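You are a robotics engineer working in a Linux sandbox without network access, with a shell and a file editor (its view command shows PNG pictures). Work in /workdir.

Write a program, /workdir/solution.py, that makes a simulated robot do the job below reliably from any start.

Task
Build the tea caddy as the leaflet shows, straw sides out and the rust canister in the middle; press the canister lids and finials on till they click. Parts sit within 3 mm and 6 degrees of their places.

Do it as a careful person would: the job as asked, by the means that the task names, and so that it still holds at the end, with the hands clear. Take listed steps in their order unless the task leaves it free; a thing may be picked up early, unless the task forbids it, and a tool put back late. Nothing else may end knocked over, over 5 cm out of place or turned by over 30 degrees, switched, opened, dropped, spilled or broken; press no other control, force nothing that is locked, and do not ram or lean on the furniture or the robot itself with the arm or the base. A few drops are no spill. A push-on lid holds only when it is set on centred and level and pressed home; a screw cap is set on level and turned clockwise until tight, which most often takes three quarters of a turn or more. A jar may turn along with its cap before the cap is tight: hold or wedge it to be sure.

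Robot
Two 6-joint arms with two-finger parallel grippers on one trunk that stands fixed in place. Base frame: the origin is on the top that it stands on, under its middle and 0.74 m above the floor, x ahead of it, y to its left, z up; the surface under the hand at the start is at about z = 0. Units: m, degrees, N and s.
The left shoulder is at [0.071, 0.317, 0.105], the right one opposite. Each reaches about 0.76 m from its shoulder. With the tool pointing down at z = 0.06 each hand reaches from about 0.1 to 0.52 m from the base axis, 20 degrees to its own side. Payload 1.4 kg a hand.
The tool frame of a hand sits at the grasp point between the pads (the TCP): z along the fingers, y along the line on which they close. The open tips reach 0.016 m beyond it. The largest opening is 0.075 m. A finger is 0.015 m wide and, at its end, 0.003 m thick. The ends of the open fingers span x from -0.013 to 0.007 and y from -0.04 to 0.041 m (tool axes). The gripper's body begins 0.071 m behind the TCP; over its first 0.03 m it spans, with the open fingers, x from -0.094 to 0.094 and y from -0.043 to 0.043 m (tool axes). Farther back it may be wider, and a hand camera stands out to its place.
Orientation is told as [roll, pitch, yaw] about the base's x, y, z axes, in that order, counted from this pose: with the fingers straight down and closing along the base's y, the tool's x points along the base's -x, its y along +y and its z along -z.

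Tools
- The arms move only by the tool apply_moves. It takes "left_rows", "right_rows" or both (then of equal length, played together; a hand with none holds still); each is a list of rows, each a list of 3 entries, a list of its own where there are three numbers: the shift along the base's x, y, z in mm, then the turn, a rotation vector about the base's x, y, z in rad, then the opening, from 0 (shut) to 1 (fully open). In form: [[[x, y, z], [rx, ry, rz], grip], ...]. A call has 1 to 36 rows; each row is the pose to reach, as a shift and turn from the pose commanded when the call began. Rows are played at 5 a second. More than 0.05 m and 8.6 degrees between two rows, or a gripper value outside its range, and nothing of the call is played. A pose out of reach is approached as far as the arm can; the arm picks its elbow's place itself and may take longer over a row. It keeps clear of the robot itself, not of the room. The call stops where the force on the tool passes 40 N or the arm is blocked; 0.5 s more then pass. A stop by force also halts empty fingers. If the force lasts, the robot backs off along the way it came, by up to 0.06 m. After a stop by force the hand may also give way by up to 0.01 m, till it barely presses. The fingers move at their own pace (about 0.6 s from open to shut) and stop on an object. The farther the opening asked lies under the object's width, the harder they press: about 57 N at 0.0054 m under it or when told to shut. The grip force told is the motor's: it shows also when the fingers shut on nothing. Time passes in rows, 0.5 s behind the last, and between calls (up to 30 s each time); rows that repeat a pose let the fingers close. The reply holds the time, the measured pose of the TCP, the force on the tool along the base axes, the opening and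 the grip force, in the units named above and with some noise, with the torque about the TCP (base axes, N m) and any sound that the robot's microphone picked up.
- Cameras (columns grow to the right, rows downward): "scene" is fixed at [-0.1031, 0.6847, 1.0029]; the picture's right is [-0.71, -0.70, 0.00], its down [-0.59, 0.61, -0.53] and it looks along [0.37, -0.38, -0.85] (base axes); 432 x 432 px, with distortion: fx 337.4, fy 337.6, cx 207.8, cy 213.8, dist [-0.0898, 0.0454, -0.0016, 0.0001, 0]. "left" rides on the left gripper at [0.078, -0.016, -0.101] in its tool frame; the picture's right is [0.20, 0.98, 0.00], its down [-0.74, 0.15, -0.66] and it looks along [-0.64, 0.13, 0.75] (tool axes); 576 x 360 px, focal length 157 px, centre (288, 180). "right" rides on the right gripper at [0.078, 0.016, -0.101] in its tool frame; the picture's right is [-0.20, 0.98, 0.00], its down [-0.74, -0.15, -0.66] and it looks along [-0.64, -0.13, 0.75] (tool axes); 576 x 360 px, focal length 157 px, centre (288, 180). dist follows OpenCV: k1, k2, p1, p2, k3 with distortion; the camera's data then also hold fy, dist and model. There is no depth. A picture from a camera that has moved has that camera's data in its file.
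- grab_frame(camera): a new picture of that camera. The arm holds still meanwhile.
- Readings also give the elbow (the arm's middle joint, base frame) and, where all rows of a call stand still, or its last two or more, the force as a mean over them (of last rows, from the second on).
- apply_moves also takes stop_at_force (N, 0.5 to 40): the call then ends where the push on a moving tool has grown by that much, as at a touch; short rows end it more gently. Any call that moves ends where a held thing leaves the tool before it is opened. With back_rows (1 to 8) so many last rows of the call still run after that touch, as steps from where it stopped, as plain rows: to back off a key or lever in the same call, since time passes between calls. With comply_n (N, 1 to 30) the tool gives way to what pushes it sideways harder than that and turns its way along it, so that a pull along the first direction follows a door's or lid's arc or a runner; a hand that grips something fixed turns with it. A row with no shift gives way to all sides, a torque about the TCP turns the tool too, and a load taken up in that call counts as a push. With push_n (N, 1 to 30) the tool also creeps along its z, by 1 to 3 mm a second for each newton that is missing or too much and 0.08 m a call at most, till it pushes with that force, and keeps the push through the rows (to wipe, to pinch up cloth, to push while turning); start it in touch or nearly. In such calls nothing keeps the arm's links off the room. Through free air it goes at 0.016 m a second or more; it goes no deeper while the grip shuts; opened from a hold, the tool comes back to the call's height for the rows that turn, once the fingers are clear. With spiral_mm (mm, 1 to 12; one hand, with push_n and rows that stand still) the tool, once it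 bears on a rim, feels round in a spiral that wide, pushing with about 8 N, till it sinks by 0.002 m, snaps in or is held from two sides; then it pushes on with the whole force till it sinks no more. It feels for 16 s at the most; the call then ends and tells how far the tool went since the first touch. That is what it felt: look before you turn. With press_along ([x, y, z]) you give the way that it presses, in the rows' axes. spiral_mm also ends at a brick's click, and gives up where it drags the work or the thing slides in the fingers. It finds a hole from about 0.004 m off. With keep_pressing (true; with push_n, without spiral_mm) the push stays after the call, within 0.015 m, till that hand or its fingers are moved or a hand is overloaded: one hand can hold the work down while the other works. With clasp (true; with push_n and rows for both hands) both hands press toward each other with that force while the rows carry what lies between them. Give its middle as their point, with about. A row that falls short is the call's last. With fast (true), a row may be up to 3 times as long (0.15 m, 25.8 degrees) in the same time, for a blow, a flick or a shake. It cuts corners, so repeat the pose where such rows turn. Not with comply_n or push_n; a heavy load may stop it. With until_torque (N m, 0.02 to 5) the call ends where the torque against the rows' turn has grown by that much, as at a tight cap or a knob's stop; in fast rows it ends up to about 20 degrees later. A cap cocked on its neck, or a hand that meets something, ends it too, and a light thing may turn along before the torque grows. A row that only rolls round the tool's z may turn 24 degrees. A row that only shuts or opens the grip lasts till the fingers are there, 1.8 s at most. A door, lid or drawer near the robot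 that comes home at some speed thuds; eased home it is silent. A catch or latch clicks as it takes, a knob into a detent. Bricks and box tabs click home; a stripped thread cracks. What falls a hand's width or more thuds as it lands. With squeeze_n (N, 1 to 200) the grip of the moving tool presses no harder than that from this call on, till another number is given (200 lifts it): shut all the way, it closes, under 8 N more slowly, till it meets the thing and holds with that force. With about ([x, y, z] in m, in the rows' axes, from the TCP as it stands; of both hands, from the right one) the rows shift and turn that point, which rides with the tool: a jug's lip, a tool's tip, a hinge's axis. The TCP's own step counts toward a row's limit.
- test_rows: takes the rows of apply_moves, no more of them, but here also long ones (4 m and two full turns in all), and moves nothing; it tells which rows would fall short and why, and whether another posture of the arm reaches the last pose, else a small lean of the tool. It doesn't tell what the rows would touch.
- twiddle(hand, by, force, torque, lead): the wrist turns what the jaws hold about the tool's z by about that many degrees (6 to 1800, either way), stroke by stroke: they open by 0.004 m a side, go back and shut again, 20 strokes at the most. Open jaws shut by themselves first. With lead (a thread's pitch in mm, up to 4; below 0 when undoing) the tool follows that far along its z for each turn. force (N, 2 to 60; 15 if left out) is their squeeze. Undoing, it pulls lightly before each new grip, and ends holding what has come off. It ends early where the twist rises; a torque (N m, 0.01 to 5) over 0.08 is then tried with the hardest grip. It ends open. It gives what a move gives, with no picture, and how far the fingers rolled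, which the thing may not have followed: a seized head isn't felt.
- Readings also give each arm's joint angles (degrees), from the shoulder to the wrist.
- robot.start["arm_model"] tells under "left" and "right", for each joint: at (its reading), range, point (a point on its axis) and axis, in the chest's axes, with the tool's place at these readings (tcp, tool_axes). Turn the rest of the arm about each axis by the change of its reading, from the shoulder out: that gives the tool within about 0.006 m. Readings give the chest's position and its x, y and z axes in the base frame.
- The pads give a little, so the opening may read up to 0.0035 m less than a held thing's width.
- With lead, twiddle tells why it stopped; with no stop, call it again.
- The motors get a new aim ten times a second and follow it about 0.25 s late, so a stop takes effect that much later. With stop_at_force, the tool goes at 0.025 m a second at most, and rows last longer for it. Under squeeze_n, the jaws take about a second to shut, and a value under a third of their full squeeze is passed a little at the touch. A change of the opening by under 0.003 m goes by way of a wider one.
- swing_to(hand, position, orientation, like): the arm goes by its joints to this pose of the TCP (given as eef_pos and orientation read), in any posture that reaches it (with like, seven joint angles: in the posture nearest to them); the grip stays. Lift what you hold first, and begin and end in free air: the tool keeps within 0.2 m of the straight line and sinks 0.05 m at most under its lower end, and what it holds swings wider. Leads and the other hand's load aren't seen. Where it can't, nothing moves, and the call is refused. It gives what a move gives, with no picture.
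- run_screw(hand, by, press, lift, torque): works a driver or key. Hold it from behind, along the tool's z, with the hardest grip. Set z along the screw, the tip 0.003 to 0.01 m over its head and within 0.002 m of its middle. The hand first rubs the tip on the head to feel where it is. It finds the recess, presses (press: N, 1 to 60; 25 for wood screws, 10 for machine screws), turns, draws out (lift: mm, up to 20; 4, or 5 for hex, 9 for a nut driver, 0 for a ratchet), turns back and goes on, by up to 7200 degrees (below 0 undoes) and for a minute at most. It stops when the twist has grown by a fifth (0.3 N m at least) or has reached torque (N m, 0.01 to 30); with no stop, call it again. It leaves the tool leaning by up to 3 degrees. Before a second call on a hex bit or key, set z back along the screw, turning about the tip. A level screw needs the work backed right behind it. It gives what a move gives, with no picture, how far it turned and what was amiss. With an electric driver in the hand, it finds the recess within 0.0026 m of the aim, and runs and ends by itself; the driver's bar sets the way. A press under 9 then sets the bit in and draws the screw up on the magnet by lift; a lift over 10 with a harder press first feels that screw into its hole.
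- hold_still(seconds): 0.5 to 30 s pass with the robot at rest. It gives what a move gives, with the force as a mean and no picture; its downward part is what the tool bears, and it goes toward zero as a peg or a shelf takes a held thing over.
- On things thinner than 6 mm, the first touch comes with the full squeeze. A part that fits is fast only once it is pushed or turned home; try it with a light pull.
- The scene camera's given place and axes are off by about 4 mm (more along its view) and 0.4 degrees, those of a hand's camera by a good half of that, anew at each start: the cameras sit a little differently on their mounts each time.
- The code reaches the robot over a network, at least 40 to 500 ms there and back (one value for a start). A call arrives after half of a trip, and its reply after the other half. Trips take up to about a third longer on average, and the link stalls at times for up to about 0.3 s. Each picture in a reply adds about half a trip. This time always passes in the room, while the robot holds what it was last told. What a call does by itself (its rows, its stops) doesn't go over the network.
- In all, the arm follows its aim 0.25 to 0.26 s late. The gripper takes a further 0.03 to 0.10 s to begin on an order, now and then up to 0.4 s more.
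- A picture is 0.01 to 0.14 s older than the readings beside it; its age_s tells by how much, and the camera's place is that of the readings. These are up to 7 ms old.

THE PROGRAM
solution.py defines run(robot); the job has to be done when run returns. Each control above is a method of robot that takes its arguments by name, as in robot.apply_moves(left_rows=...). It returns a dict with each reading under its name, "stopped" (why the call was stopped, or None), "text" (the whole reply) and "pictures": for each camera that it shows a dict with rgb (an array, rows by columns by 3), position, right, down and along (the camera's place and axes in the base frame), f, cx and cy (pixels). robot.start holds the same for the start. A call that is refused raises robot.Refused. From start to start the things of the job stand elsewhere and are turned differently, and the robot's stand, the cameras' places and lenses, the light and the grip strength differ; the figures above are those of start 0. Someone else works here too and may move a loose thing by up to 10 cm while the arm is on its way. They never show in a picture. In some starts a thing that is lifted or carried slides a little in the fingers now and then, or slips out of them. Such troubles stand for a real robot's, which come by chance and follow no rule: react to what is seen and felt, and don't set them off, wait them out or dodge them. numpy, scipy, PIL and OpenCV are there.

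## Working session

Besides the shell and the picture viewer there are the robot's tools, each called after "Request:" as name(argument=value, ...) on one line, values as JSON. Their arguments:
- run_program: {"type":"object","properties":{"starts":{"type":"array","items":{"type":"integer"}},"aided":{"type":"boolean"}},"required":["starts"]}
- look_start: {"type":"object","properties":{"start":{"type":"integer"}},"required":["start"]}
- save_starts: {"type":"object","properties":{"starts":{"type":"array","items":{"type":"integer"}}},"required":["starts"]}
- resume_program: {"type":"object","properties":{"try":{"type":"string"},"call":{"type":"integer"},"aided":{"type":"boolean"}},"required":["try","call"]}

Start 0 reads:
time: 0.0
left_eef_pos: [0.2164, 0.6175, 0.1061]
left_orientation: [0.6, -0.1, 0.2]
left_force: [-0.3, -0.3, 0.6]
left_moment: [-0.02, 0.01, -0.01]
left_gripper_width: 0.0748
left_finger_force: 0.1
left_joint angles: [-57.7, 22.5, 0.0, 81.9, 75.1, 90.3, -57.4]
left_elbow: [0.1235, 0.4039, 0.3489]
right_eef_pos: [0.3978, -0.2964, 0.1164]
right_orientation: [0.3, 2.0, 0.0]
right_force: [-0.2, -0.5, -0.4]
right_moment: [-0.02, -0.01, -0.01]
right_gripper_width: 0.075
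right_finger_force: 0.0
right_joint angles: [0.4, 26.6, 0.0, 74.0, 81.4, 89.6, 0.4]
right_elbow: [0.2017, -0.3018, 0.3425]
chest position: [-0.0, -0.0001, 0.105]
chest axes: [[1.0, 0.0, 0.0], [0.0, 1.0, 0.0], [0.0, 0.0, 1.0]]
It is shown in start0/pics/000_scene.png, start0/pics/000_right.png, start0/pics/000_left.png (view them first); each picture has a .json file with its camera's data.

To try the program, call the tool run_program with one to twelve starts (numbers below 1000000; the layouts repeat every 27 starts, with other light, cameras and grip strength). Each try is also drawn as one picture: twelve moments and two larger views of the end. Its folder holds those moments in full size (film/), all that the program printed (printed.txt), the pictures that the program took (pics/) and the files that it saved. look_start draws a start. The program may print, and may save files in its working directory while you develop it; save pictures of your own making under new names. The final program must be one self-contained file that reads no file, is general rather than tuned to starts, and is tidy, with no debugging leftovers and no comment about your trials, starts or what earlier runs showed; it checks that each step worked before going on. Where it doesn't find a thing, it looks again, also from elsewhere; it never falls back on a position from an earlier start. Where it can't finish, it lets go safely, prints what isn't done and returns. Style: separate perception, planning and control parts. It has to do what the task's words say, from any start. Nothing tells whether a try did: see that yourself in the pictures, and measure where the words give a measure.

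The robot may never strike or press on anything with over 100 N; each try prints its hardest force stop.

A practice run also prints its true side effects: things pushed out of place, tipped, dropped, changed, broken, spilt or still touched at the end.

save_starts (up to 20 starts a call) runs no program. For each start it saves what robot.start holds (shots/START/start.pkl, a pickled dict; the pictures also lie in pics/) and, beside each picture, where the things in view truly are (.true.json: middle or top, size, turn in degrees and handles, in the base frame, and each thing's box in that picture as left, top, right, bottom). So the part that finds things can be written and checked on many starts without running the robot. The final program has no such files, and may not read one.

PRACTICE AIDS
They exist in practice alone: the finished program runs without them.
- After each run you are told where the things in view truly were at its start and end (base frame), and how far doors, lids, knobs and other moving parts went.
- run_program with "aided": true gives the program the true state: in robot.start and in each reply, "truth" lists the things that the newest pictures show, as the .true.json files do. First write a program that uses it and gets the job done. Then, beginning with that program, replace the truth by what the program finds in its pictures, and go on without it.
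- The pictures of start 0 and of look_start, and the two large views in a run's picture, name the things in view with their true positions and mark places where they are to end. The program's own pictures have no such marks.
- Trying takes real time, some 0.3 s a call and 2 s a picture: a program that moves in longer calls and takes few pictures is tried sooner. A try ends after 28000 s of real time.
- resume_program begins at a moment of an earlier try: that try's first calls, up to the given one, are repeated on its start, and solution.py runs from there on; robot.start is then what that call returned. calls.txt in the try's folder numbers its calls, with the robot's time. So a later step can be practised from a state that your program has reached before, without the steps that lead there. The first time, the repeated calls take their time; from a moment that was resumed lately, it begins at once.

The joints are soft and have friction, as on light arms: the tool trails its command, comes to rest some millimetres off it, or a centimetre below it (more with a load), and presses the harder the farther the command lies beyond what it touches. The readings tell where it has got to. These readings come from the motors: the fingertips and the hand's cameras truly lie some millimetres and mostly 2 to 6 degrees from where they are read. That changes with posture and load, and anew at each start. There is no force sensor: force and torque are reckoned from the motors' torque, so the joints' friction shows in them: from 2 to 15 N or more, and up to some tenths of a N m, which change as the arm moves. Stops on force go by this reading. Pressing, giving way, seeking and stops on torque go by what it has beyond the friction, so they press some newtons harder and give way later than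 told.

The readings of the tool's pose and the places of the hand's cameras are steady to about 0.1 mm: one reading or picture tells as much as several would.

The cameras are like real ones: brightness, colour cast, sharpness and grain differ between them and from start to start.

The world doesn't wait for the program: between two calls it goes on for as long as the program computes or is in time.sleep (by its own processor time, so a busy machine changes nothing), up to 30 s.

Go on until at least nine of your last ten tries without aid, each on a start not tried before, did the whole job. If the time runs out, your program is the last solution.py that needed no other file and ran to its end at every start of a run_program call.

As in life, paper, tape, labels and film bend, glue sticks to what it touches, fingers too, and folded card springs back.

```bash
cd /workdir; ls -laR . | head -50; cat start0/pics/*.json; nproc; free -g; python3 -c "import cv2, scipy, numpy; print(cv2.__version__, scipy.__version__, numpy.__version__)"; pip list 2>/dev/null
```

```text
.:
total 16
drwxr-xr-x  4 agent agent 4096 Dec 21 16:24 .
drwxr-xr-x 22 root  root  4096 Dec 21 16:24 ..
drwxr-xr-x  2 agent agent 4096 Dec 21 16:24 pics
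drwxr-xr-x  3 agent agent 4096 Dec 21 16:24 start0

./pics:
total 8
drwxr-xr-x 2 agent agent 4096 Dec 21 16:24 .
drwxr-xr-x 4 agent agent 4096 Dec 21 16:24 ..

./start0:
total 12
drwxr-xr-x 3 agent agent 4096 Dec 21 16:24 .
drwxr-xr-x 4 agent agent 4096 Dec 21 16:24 ..
drwxr-xr-x 2 agent agent 4096 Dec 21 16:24 pics

./start0/pics:
total 820
drwxr-xr-x 2 agent agent   4096 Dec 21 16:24 .
drwxr-xr-x 3 agent agent   4096 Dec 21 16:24 ..
-rw-r--r-- 1 agent agent    195 Jan  1  1970 000_left.json
-rw-r--r-- 1 agent agent 270666 Jan  1  1970 000_left.png
-rw-r--r-- 1 agent agent    199 Jan  1  1970 000_right.json
-rw-r--r-- 1 agent agent 273894 Jan  1  1970 000_right.png
-rw-r--r-- 1 agent agent    278 Jan  1  1970 000_scene.json
-rw-r--r-- 1 agent agent 266324 Jan  1  1970 000_scene.png
{"position": [0.138, 0.599, 0.2069], "right": [-0.2068, 0.9783, 0.0105], "down": [0.7365, 0.1486, 0.6599], "along": [0.644, 0.1443, -0.7513], "f": 157.1, "cx": 288.0, "cy": 180.0, "age_s": 0.022}{"position": [0.3237, -0.2814, 0.2193], "right": [0.203, 0.9792, -0.001], "down": [0.7608, -0.1571, 0.6297], "along": [0.6164, -0.1286, -0.7769], "f": 157.1, "cx": 288.0, "cy": 180.0, "age_s": 0.045}{"position": [-0.1031, 0.6847, 1.0029], "right": [-0.7134, -0.7008, 0.0], "down": [-0.5948, 0.6055, -0.5287], "along": [0.3705, -0.3772, -0.8488], "f": 337.4, "cx": 207.8, "cy": 213.8, "fy": 337.6, "dist": [-0.0898, 0.0454, -0.0016, 0.0001, 0], "model": "radial", "age_s": 0.09}2
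               total        used        free      shared  buff/cache   available
Mem:               3           0           3           0           0           3
Swap:              0           0           0
4.12.0 1.16.1 2.3.5
```

View /workdir/start0/pics/000_scene.png

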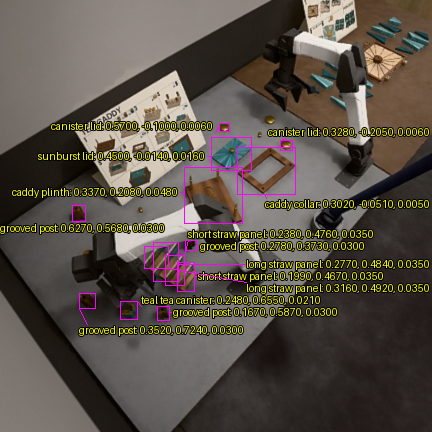

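View /workdir/start0/pics/000_right.png

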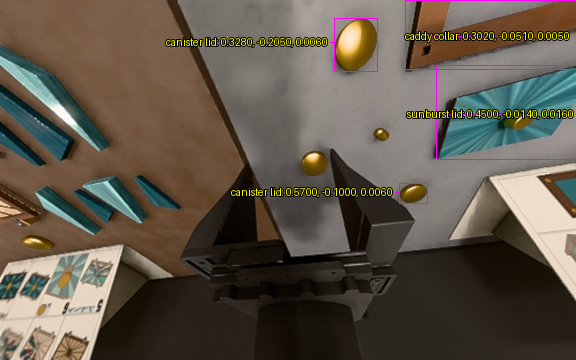

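View /workdir/start0/pics/000_left.png

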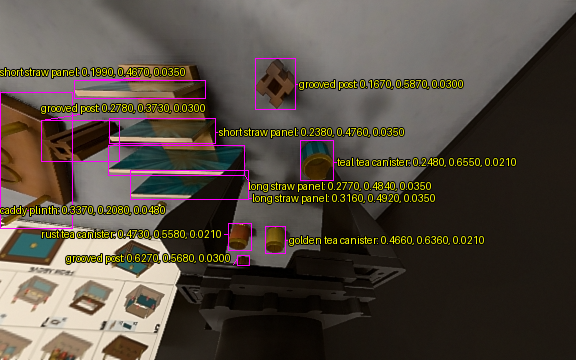

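Request:
save_starts(starts=[0,1,2,3,4,5,6,7,8,9,10,11,12,13,14,15,16,17,18,19])

```text
shots/0: start.pkl, pics/000_scene.true.json, pics/000_right.true.json, pics/000_left.true.json
shots/1: start.pkl, pics/000_scene.true.json, pics/000_right.true.json, pics/000_left.true.json
shots/2: start.pkl, pics/000_scene.true.json, pics/000_right.true.json, pics/000_left.true.json
shots/3: start.pkl, pics/000_scene.true.json, pics/000_right.true.json, pics/000_left.true.json
shots/4: start.pkl, pics/000_scene.true.json, pics/000_right.true.json, pics/000_left.true.json
shots/5: start.pkl, pics/000_scene.true.json, pics/000_right.true.json, pics/000_left.true.json
shots/6: start.pkl, pics/000_scene.true.json, pics/000_right.true.json, pics/000_left.true.json
shots/7: start.pkl, pics/000_scene.true.json, pics/000_right.true.json, pics/000_left.true.json
shots/8: start.pkl, pics/000_scene.true.json, pics/000_right.true.json, pics/000_left.true.json
shots/9: start.pkl, pics/000_scene.true.json, pics/000_right.true.json, pics/000_left.true.json
shots/10: start.pkl, pics/000_scene.true.json, pics/000_right.true.json, pics/000_left.true.json
shots/11: start.pkl, pics/000_scene.true.json, pics/000_right.true.json, pics/000_left.true.json
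shots/12: start.pkl, pics/000_scene.true.json, pics/000_right.true.json, pics/000_left.true.json
shots/13: start.pkl, pics/000_scene.true.json, pics/000_right.true.json, pics/000_left.true.json
shots/14: start.pkl, pics/000_scene.true.json, pics/000_right.true.json, pics/000_left.true.json
shots/15: start.pkl, pics/000_scene.true.json, pics/000_right.true.json, pics/000_left.true.json
shots/16: start.pkl, pics/000_scene.true.json, pics/000_right.true.json, pics/000_left.true.json
shots/17: start.pkl, pics/000_scene.true.json, pics/000_right.true.json, pics/000_left.true.json
shots/18: start.pkl, pics/000_scene.true.json, pics/000_right.true.json, pics/000_left.true.json
shots/19: start.pkl, pics/000_scene.true.json, pics/000_right.true.json, pics/000_left.true.json
```

```bash
cd /workdir; ls -R shots | head -30; cat shots/0/pics/*.true.json | head -c 9000
```

```text
shots:
0
1
10
11
12
13
14
15
16
17
18
19
2
3
4
5
6
7
8
9

shots/0:
pics
start.pkl

shots/0/pics:
000_left.json
000_left.png
000_left.true.json
{"time_s": 0.0, "things": [{"name": "caddy plinth", "centre": [0.337, 0.208, 0.048], "size": [0.2, 0.14, 0.096], "yaw": -24.0, "tilt": 0, "foot_top_z": [0.0, 0.096], "box": [0, 92, 72, 228]}, {"name": "teal tea canister", "centre": [0.248, 0.655, 0.021], "size": [0.041, 0.041, 0.042], "yaw": 79.0, "tilt": 0, "foot_top_z": [0.0, 0.043], "box": [300, 140, 333, 180]}, {"name": "rust tea canister", "centre": [0.473, 0.558, 0.021], "size": [0.041, 0.041, 0.042], "yaw": -1.0, "tilt": 0, "foot_top_z": [0.0, 0.043], "box": [228, 223, 251, 250]}, {"name": "golden tea canister", "centre": [0.466, 0.636, 0.021], "size": [0.041, 0.041, 0.042], "yaw": -29.0, "tilt": 0, "foot_top_z": [0.0, 0.043], "box": [265, 226, 285, 253]}, {"name": "grooved post", "centre": [0.167, 0.587, 0.03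], "size": [0.024, 0.024, 0.06], "yaw": 61.0, "tilt": 0, "foot_top_z": [0.0, 0.06], "box": [255, 58, 295, 109]}, {"name": "grooved post", "centre": [0.352, 0.724, 0.03], "size": [0.024, 0.024, 0.06], "yaw": -54.0, "tilt": 0, "foot_top_z": [0.0, 0.06]}, {"name": "grooved post", "centre": [0.627, 0.568, 0.03], "size": [0.024, 0.024, 0.06], "yaw": -30.0, "tilt": 0, "foot_top_z": [0.0, 0.06], "box": [237, 255, 249, 265]}, {"name": "grooved post", "centre": [0.278, 0.373, 0.03], "size": [0.024, 0.024, 0.06], "yaw": 7.0, "tilt": 0, "foot_top_z": [0.0, 0.06], "box": [41, 120, 119, 161]}, {"name": "short straw panel", "centre": [0.199, 0.467, 0.035], "size": [0.082, 0.005, 0.059], "yaw": -78.0, "tilt": 0, "foot_top_z": [0.005, 0.064], "box": [74, 80, 205, 98]}, {"name": "short straw panel", "centre": [0.238, 0.476, 0.035], "size": [0.082, 0.005, 0.059], "yaw": -78.0, "tilt": 0, "foot_top_z": [0.005, 0.064], "box": [109, 118, 215, 143]}, {"name": "long straw panel", "centre": [0.277, 0.484, 0.035], "size": [0.142, 0.005, 0.059], "yaw": -78.0, "tilt": 0, "foot_top_z": [0.005, 0.064], "box": [108, 145, 244, 175]}, {"name": "long straw panel", "centre": [0.316, 0.492, 0.035], "size": [0.142, 0.005, 0.059], "yaw": -78.0, "tilt": 0, "foot_top_z": [0.005, 0.064], "box": [130, 170, 248, 199]}, {"name": "caddy collar", "centre": [0.302, -0.051, 0.005], "size": [0.188, 0.128, 0.01], "yaw": -91.0, "tilt": 0, "foot_top_z": [0.0, 0.01]}, {"name": "sunburst lid", "centre": [0.45, -0.014, 0.016], "size": [0.141, 0.088, 0.031], "yaw": -88.0, "tilt": 0, "foot_top_z": [0.0, 0.031]}, {"name": "canister lid", "centre": [0.328, -0.205, 0.006], "size": [0.043, 0.043, 0.012], "yaw": 166.0, "tilt": 0, "foot_top_z": [0.0, 0.012]}, {"name": "canister lid", "centre": [0.57, -0.1, 0.006], "size": [0.043, 0.043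, 0.012], "yaw": -73.0, "tilt": 0, "foot_top_z": [0.0, 0.012]}]}{"time_s": 0.0, "things": [{"name": "caddy plinth", "centre": [0.337, 0.208, 0.048], "size": [0.2, 0.14, 0.096], "yaw": -24.0, "tilt": 0, "foot_top_z": [0.0, 0.096]}, {"name": "teal tea canister", "centre": [0.248, 0.655, 0.021], "size": [0.041, 0.041, 0.042], "yaw": 79.0, "tilt": 0, "foot_top_z": [0.0, 0.043]}, {"name": "rust tea canister", "centre": [0.473, 0.558, 0.021], "size": [0.041, 0.041, 0.042], "yaw": -1.0, "tilt": 0, "foot_top_z": [0.0, 0.043]}, {"name": "golden tea canister", "centre": [0.466, 0.636, 0.021], "size": [0.041, 0.041, 0.042], "yaw": -29.0, "tilt": 0, "foot_top_z": [0.0, 0.043]}, {"name": "grooved post", "centre": [0.167, 0.587, 0.03], "size": [0.024, 0.024, 0.06], "yaw": 61.0, "tilt": 0, "foot_top_z": [0.0, 0.06]}, {"name": "grooved post", "centre": [0.352, 0.724, 0.03], "size": [0.024, 0.024, 0.06], "yaw": -54.0, "tilt": 0, "foot_top_z": [0.0, 0.06]}, {"name": "grooved post", "centre": [0.627, 0.568, 0.03], "size": [0.024, 0.024, 0.06], "yaw": -30.0, "tilt": 0, "foot_top_z": [0.0, 0.06]}, {"name": "grooved post", "centre": [0.278, 0.373, 0.03], "size": [0.024, 0.024, 0.06], "yaw": 7.0, "tilt": 0, "foot_top_z": [0.0, 0.06]}, {"name": "short straw panel", "centre": [0.199, 0.467, 0.035], "size": [0.082, 0.005, 0.059], "yaw": -78.0, "tilt": 0, "foot_top_z": [0.005, 0.064]}, {"name": "short straw panel", "centre": [0.238, 0.476, 0.035], "size": [0.082, 0.005, 0.059], "yaw": -78.0, "tilt": 0, "foot_top_z": [0.005, 0.064]}, {"name": "long straw panel", "centre": [0.277, 0.484, 0.035], "size": [0.142, 0.005, 0.059], "yaw": -78.0, "tilt": 0, "foot_top_z": [0.005, 0.064]}, {"name": "long straw panel", "centre": [0.316, 0.492, 0.035], "size": [0.142, 0.005, 0.059], "yaw": -78.0, "tilt": 0, "foot_top_z":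 [0.005, 0.064]}, {"name": "caddy collar", "centre": [0.302, -0.051, 0.005], "size": [0.188, 0.128, 0.01], "yaw": -91.0, "tilt": 0, "foot_top_z": [0.0, 0.01], "box": [405, 0, 576, 69]}, {"name": "sunburst lid", "centre": [0.45, -0.014, 0.016], "size": [0.141, 0.088, 0.031], "yaw": -88.0, "tilt": 0, "foot_top_z": [0.0, 0.031], "box": [436, 65, 576, 159]}, {"name": "canister lid", "centre": [0.328, -0.205, 0.006], "size": [0.043, 0.043, 0.012], "yaw": 166.0, "tilt": 0, "foot_top_z": [0.0, 0.012], "box": [334, 18, 377, 71]}, {"name": "canister lid", "centre": [0.57, -0.1, 0.006], "size": [0.043, 0.043, 0.012], "yaw": -73.0, "tilt": 0, "foot_top_z": [0.0, 0.012], "box": [399, 183, 427, 203]}]}{"time_s": 0.0, "things": [{"name": "caddy plinth", "centre": [0.337, 0.208, 0.048], "size": [0.2, 0.14, 0.096], "yaw": -24.0, "tilt": 0, "foot_top_z": [0.0, 0.096], "box": [184, 167, 242, 223]}, {"name": "teal tea canister", "centre": [0.248, 0.655, 0.021], "size": [0.041, 0.041, 0.042], "yaw": 79.0, "tilt": 0, "foot_top_z": [0.0, 0.043], "box": [120, 301, 137, 319]}, {"name": "rust tea canister", "centre": [0.473, 0.558, 0.021], "size": [0.041, 0.041, 0.042], "yaw": -1.0, "tilt": 0, "foot_top_z": [0.0, 0.043]}, {"name": "golden tea canister", "centre": [0.466, 0.636, 0.021], "size": [0.041, 0.041, 0.042], "yaw": -29.0, "tilt": 0, "foot_top_z": [0.0, 0.043]}, {"name": "grooved post", "centre": [0.167, 0.587, 0.03], "size": [0.024, 0.024, 0.06], "yaw": 61.0, "tilt": 0, "foot_top_z": [0.0, 0.06], "box": [157, 306, 169, 320]}, {"name": "grooved post", "centre": [0.352, 0.724, 0.03], "size": [0.024, 0.024, 0.06], "yaw": -54.0, "tilt": 0, "foot_top_z": [0.0, 0.06], "box": [79, 293, 95, 308]}, {"name": "grooved post", "centre": [0.627, 0.568, 0.03], "size": [0.024, 0.024, 0.06], "yaw": -30.0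, "tilt": 0, "foot_top_z": [0.0, 0.06], "box": [72, 205, 85, 221]}, {"name": "grooved post", "centre": [0.278, 0.373, 0.03], "size": [0.024, 0.024, 0.06], "yaw": 7.0, "tilt": 0, "foot_top_z": [0.0, 0.06], "box": [185, 240, 196, 250]}, {"name": "short straw panel", "centre": [0.199, 0.467, 0.035], "size": [0.082, 0.005, 0.059], "yaw": -78.0, "tilt": 0, "foot_top_z": [0.005, 0.064], "box": [177, 262, 194, 291]}, {"name": "short straw panel", "centre": [0.238, 0.476, 0.035], "size": [0.082, 0.005, 0.059], "yaw": -78.0, "tilt": 0, "foot_top_z": [0.005, 0.064], "box": [165, 255, 184, 285]}, {"name": "long straw panel", "centre": [0.277, 0.484, 0.035], "size": [0.142, 0.005, 0.059], "yaw": -78.0, "tilt": 0, "foot_top_z": [0.005, 0.064], "box": [153, 242, 178, 281]}, {"name": "long straw panel", "centre": [0.316, 0.492, 0.035], "size": [0.142, 0.005, 0.059], "yaw": -78.0, "tilt": 0, "foot_top_z": [0.005, 0.064], "box": [144, 246, 168, 268]}, {"name": "caddy collar", "centre": [0.302, -0.051, 0.005], "size": [0.188, 0.128, 0.01], "yaw": -91.0, "tilt": 0, "foot_top_z": [0.0, 0.01], "box": [237, 147, 295, 194]}, {"name": "sunburst lid", "centre": [0.45, -0.014, 0.016], "size": [0.141, 0.088, 0.031], "yaw": -88.0, "tilt": 0, "foot_top_z": [0.0, 0.031], "box": [211, 137, 251, 170]}, {"name": "canister lid", "centre": [0.328, -0.205, 0.006], "size": [0.043, 0.043, 0.012], "yaw": 166.0, "tilt": 0, "foot_top_z": [0.0, 0.012], "box": [280, 140, 292, 150]}, {"name": "canister lid", "centre": [0.57, -0.1, 0.006], "size": [0.043, 0.043, 0.012], "yaw": -73.0, "tilt": 0, "foot_top_z": [0.0, 0.012], "box": [219, 123, 229, 131]}]}
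```

```bash
cd /workdir; mkdir -p v; cat > vv.py <<'E'
import sys, cv2, numpy as np
# usage: vv.py out scale path[:x0,y0,x1,y1] ...
out=sys.argv[1]; s=float(sys.argv[2]); ims=[]
cols=int(sys.argv[3])
for a in sys.argv[4:]:
    p,*c=a.split(':')
    im=cv2.imread(p)
    if c:
        x0,y0,x1,y1=map(int,c[0].split(',')); im=im[y0:y1,x0:x1]
    im=cv2.resize(im,None,fx=s,fy=s,interpolation=cv2.INTER_CUBIC)
    ims.append(im)
H=max(i.shape[0] for i in ims); W=max(i.shape[1] for i in ims)
rows=(len(ims)+cols-1)//cols
o=np.zeros((H*rows,W*cols,3),np.uint8)
for k,i in enumerate(ims):
    o[(k//cols)*H:(k//cols)*H+i.shape[0],(k%cols)*W:(k%cols)*W+i.shape[1]]=i
cv2.imwrite(out,o)
E
python3 vv.py v/a.png 4 1 shots/0/pics/000_scene.png:50,50,350,340
python3 - <<'E'
import pickle
d=pickle.load(open('/workdir/shots/0/start.pkl','rb'))
for k,v in d.items():
    if k=='pictures':
        for c,p in v.items(): print(c,{a:(b if a!='rgb' else b.shape) for a,b in p.items()})
    else: print(k,v)
E
```

```text
stopped None
text time: 0.0
left_eef_pos: [0.2164, 0.6175, 0.1061]
left_orientation: [0.6, -0.1, 0.2]
left_force: [-0.3, -0.3, 0.6]
left_moment: [-0.02, 0.01, -0.01]
left_gripper_width: 0.0748
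left_finger_force: 0.1
left_joint angles: [-57.7, 22.5, 0.0, 81.9, 75.1, 90.3, -57.4]
left_elbow: [0.1235, 0.4039, 0.3489]
right_eef_pos: [0.3978, -0.2964, 0.1164]
right_orientation: [0.3, 2.0, 0.0]
right_force: [-0.2, -0.5, -0.4]
right_moment: [-0.02, -0.01, -0.01]
right_gripper_width: 0.075
right_finger_force: 0.0
right_joint angles: [0.4, 26.6, 0.0, 74.0, 81.4, 89.6, 0.4]
right_elbow: [0.2017, -0.3018, 0.3425]
chest position: [-0.0, -0.0001, 0.105]
chest axes: [[1.0, 0.0, 0.0], [0.0, 1.0, 0.0], [0.0, 0.0, 1.0]]
time 0.0
left_eef_pos [0.2164, 0.6175, 0.1061]
left_orientation [0.6, -0.1, 0.2]
left_force [-0.3, -0.3, 0.6]
left_moment [-0.02, 0.01, -0.01]
left_gripper_width 0.0748
left_finger_force 0.1
left_joint angles [-57.7, 22.5, 0.0, 81.9, 75.1, 90.3, -57.4]
left_elbow [0.1235, 0.4039, 0.3489]
right_eef_pos [0.3978, -0.2964, 0.1164]
right_orientation [0.3, 2.0, 0.0]
right_force [-0.2, -0.5, -0.4]
right_moment [-0.02, -0.01, -0.01]
right_gripper_width 0.075
right_finger_force 0.0
right_joint angles [0.4, 26.6, 0.0, 74.0, 81.4, 89.6, 0.4]
right_elbow [0.2017, -0.3018, 0.3425]
chest position [-0.0, -0.0001, 0.105]
chest axes [[1.0, 0.0, 0.0], [0.0, 1.0, 0.0], [0.0, 0.0, 1.0]]
scene {'position': array([-0.1031,  0.6847,  1.0029]), 'right': array([-0.7134, -0.7008,  0.    ]), 'down': array([-0.5948,  0.6055, -0.5287]), 'along': array([ 0.3705, -0.3772, -0.8488]), 'f': 337.4, 'cx': 207.8, 'cy': 213.8, 'fy': 337.6, 'dist': array([-0.0898,  0.0454, -0.0016,  0.0001,  0.    ]), 'model': 'radial', 'age_s': 0.09, 'rgb': (432, 432, 3)}
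right {'position': array([ 0.3237, -0.2814,  0.2193]), 'right': array([ 0.203 ,  0.9792, -0.001 ]), 'down': array([ 0.7608, -0.1571,  0.6297]), 'along': array([ 0.6164, -0.1286, -0.7769]), 'f': 157.1, 'cx': 288.0, 'cy': 180.0, 'age_s': 0.045, 'rgb': (360, 576, 3)}
left {'position': array([0.138 , 0.599 , 0.2069]), 'right': array([-0.2068,  0.9783,  0.0105]), 'down': array([0.7365, 0.1486, 0.6599]), 'along': array([ 0.644 ,  0.1443, -0.7513]), 'f': 157.1, 'cx': 288.0, 'cy': 180.0, 'age_s': 0.022, 'rgb': (360, 576, 3)}
arm_model {'left': {'at': [-57.65, 22.46, 0.0, 81.88, 75.09, 90.27, -57.42], 'range': [[-148.0, 173.0], [-88.0, 118.0], [0.0, 0.0], [2.0, 175.0], [-88.0, 88.0], [2.0, 178.0], [-118.0, 118.0]], 'point': [[0.06, 0.3, -0.0409], [0.0707, 0.3169, 0.0], [0.0707, 0.3169, 0.0], [0.1247, 0.4021, 0.244], [0.2596, 0.6152, 0.2414], [0.2811, 0.6492, 0.1678], [0.2601, 0.6162, 0.1322]], 'axis': [[0.0, 0.0, -1.0], [-0.8448, 0.535, 0.0], [0.0, 0.0, 0.0], [-0.8448, 0.535, 0.0], [-0.8448, 0.535, 0.0], [0.535, 0.8448, 0.0099], [-0.0014, -0.0109, 0.9999]], 'slides': [False, False, False, False, False, False, False], 'tcp': [0.2162, 0.6175, 0.0011], 'tool_axes': [[-1.0, -0.0041, -0.0014], [-0.0041, 0.9999, 0.0109], [0.0014, 0.0109, -0.9999]]}, 'right': {'at': [0.38, 26.61, 0.0, 73.97, 81.42, 89.64, 0.37], 'range': [[-148.0, 173.0], [-88.0, 118.0], [0.0, 0.0], [2.0, 175.0], [-88.0, 88.0], [2.0, 178.0], [-118.0, 118.0]], 'point': [[0.06, -0.3, -0.0409], [0.08, -0.2998, 0.0], [0.08, -0.2998, 0.0], [0.1983, -0.2991, 0.2361], [0.4501, -0.2974, 0.25], [0.487, -0.2972, 0.1747], [0.4463, -0.2972, 0.1408]], 'axis': [[0.0, 0.0, 1.0], [-0.0066, 1.0, 0.0], [0.0, 0.0, 0.0], [-0.0066, 1.0, 0.0], [-0.0066, 1.0, 0.0], [-0.9994, -0.0066, 0.035], [-0.035, 0.006, -0.9994]], 'slides': [False, False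, False, False, False, False, False], 'tcp': [0.3977, -0.2964, 0.0114], 'tool_axes': [[-0.9994, -0.0001, 0.035], [0.0001, 1.0, 0.006], [-0.035, 0.006, -0.9994]]}}
```

View /workdir/v/a.png

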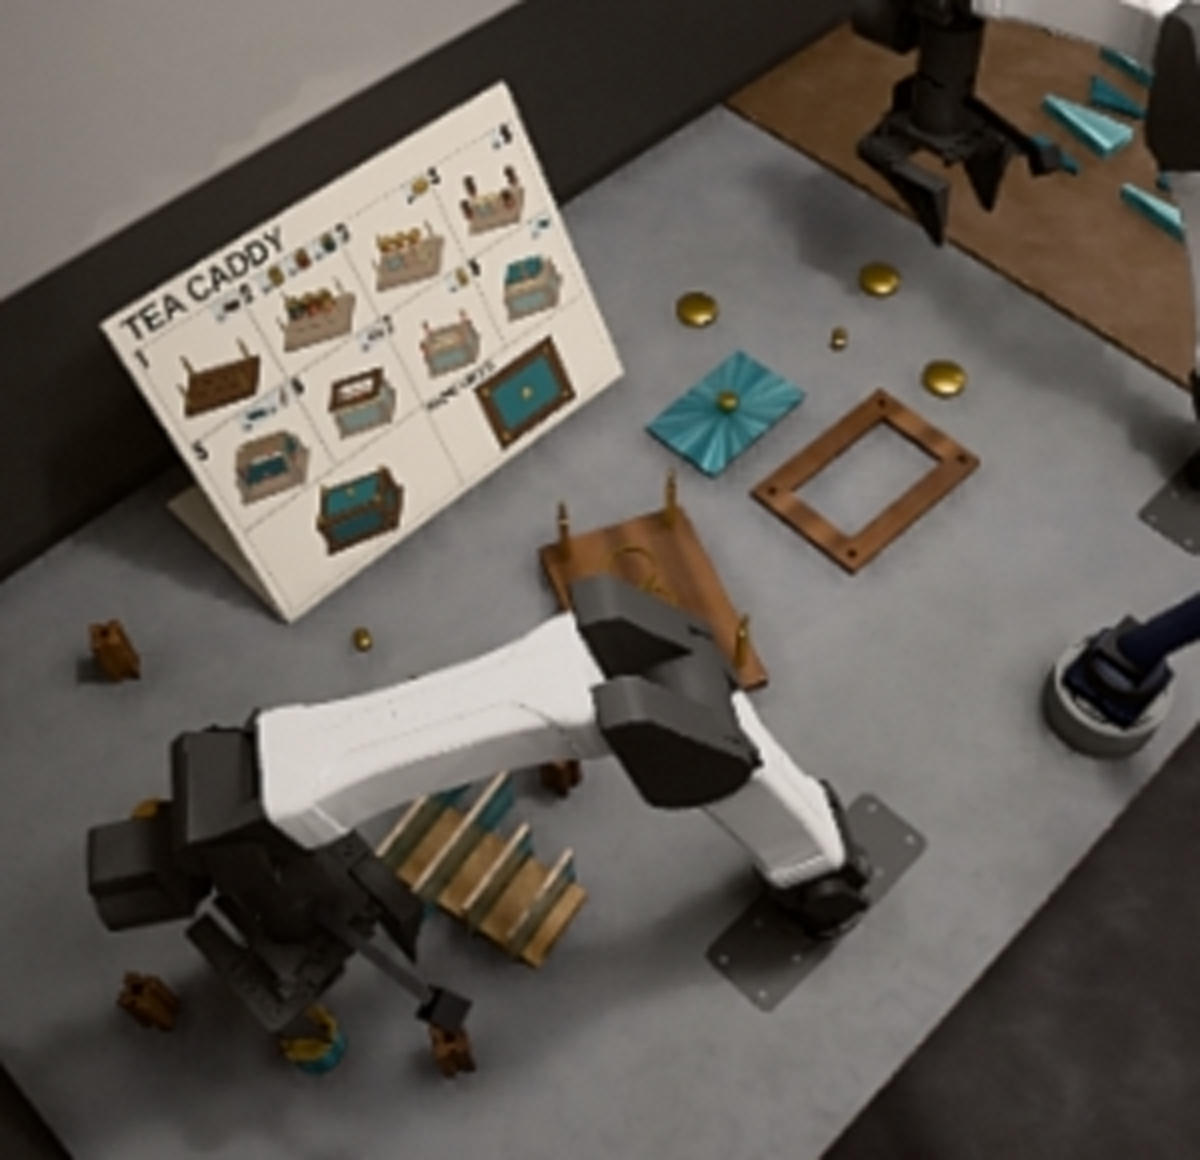

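Request:
save_starts(starts=[20,21,22,23,24,25,26,27,28,29,54,55])

```text
shots/20: start.pkl, pics/000_scene.true.json, pics/000_right.true.json, pics/000_left.true.json
shots/21: start.pkl, pics/000_scene.true.json, pics/000_right.true.json, pics/000_left.true.json
shots/22: start.pkl, pics/000_scene.true.json, pics/000_right.true.json, pics/000_left.true.json
shots/23: start.pkl, pics/000_scene.true.json, pics/000_right.true.json, pics/000_left.true.json
shots/24: start.pkl, pics/000_scene.true.json, pics/000_right.true.json, pics/000_left.true.json
shots/25: start.pkl, pics/000_scene.true.json, pics/000_right.true.json, pics/000_left.true.json
shots/26: start.pkl, pics/000_scene.true.json, pics/000_right.true.json, pics/000_left.true.json
shots/27: start.pkl, pics/000_scene.true.json, pics/000_right.true.json, pics/000_left.true.json
shots/28: start.pkl, pics/000_scene.true.json, pics/000_right.true.json, pics/000_left.true.json
shots/29: start.pkl, pics/000_scene.true.json, pics/000_right.true.json, pics/000_left.true.json
shots/54: start.pkl, pics/000_scene.true.json, pics/000_right.true.json, pics/000_left.true.json
shots/55: start.pkl, pics/000_scene.true.json, pics/000_right.true.json, pics/000_left.true.json
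```

```bash
cd /workdir; python3 vv.py v/a.png 1.1 4 $(for i in 1 2 3 4 5 6 7 8 9 10 11 12; do echo shots/$i/pics/000_scene.png; done); python3 vv.py v/b.png 1.1 4 $(for i in 13 14 15 16 17 18 19 20 21 22 23 24 25 26 27 28; do echo shots/$i/pics/000_scene.png; done)
```

```text
(no output)
```

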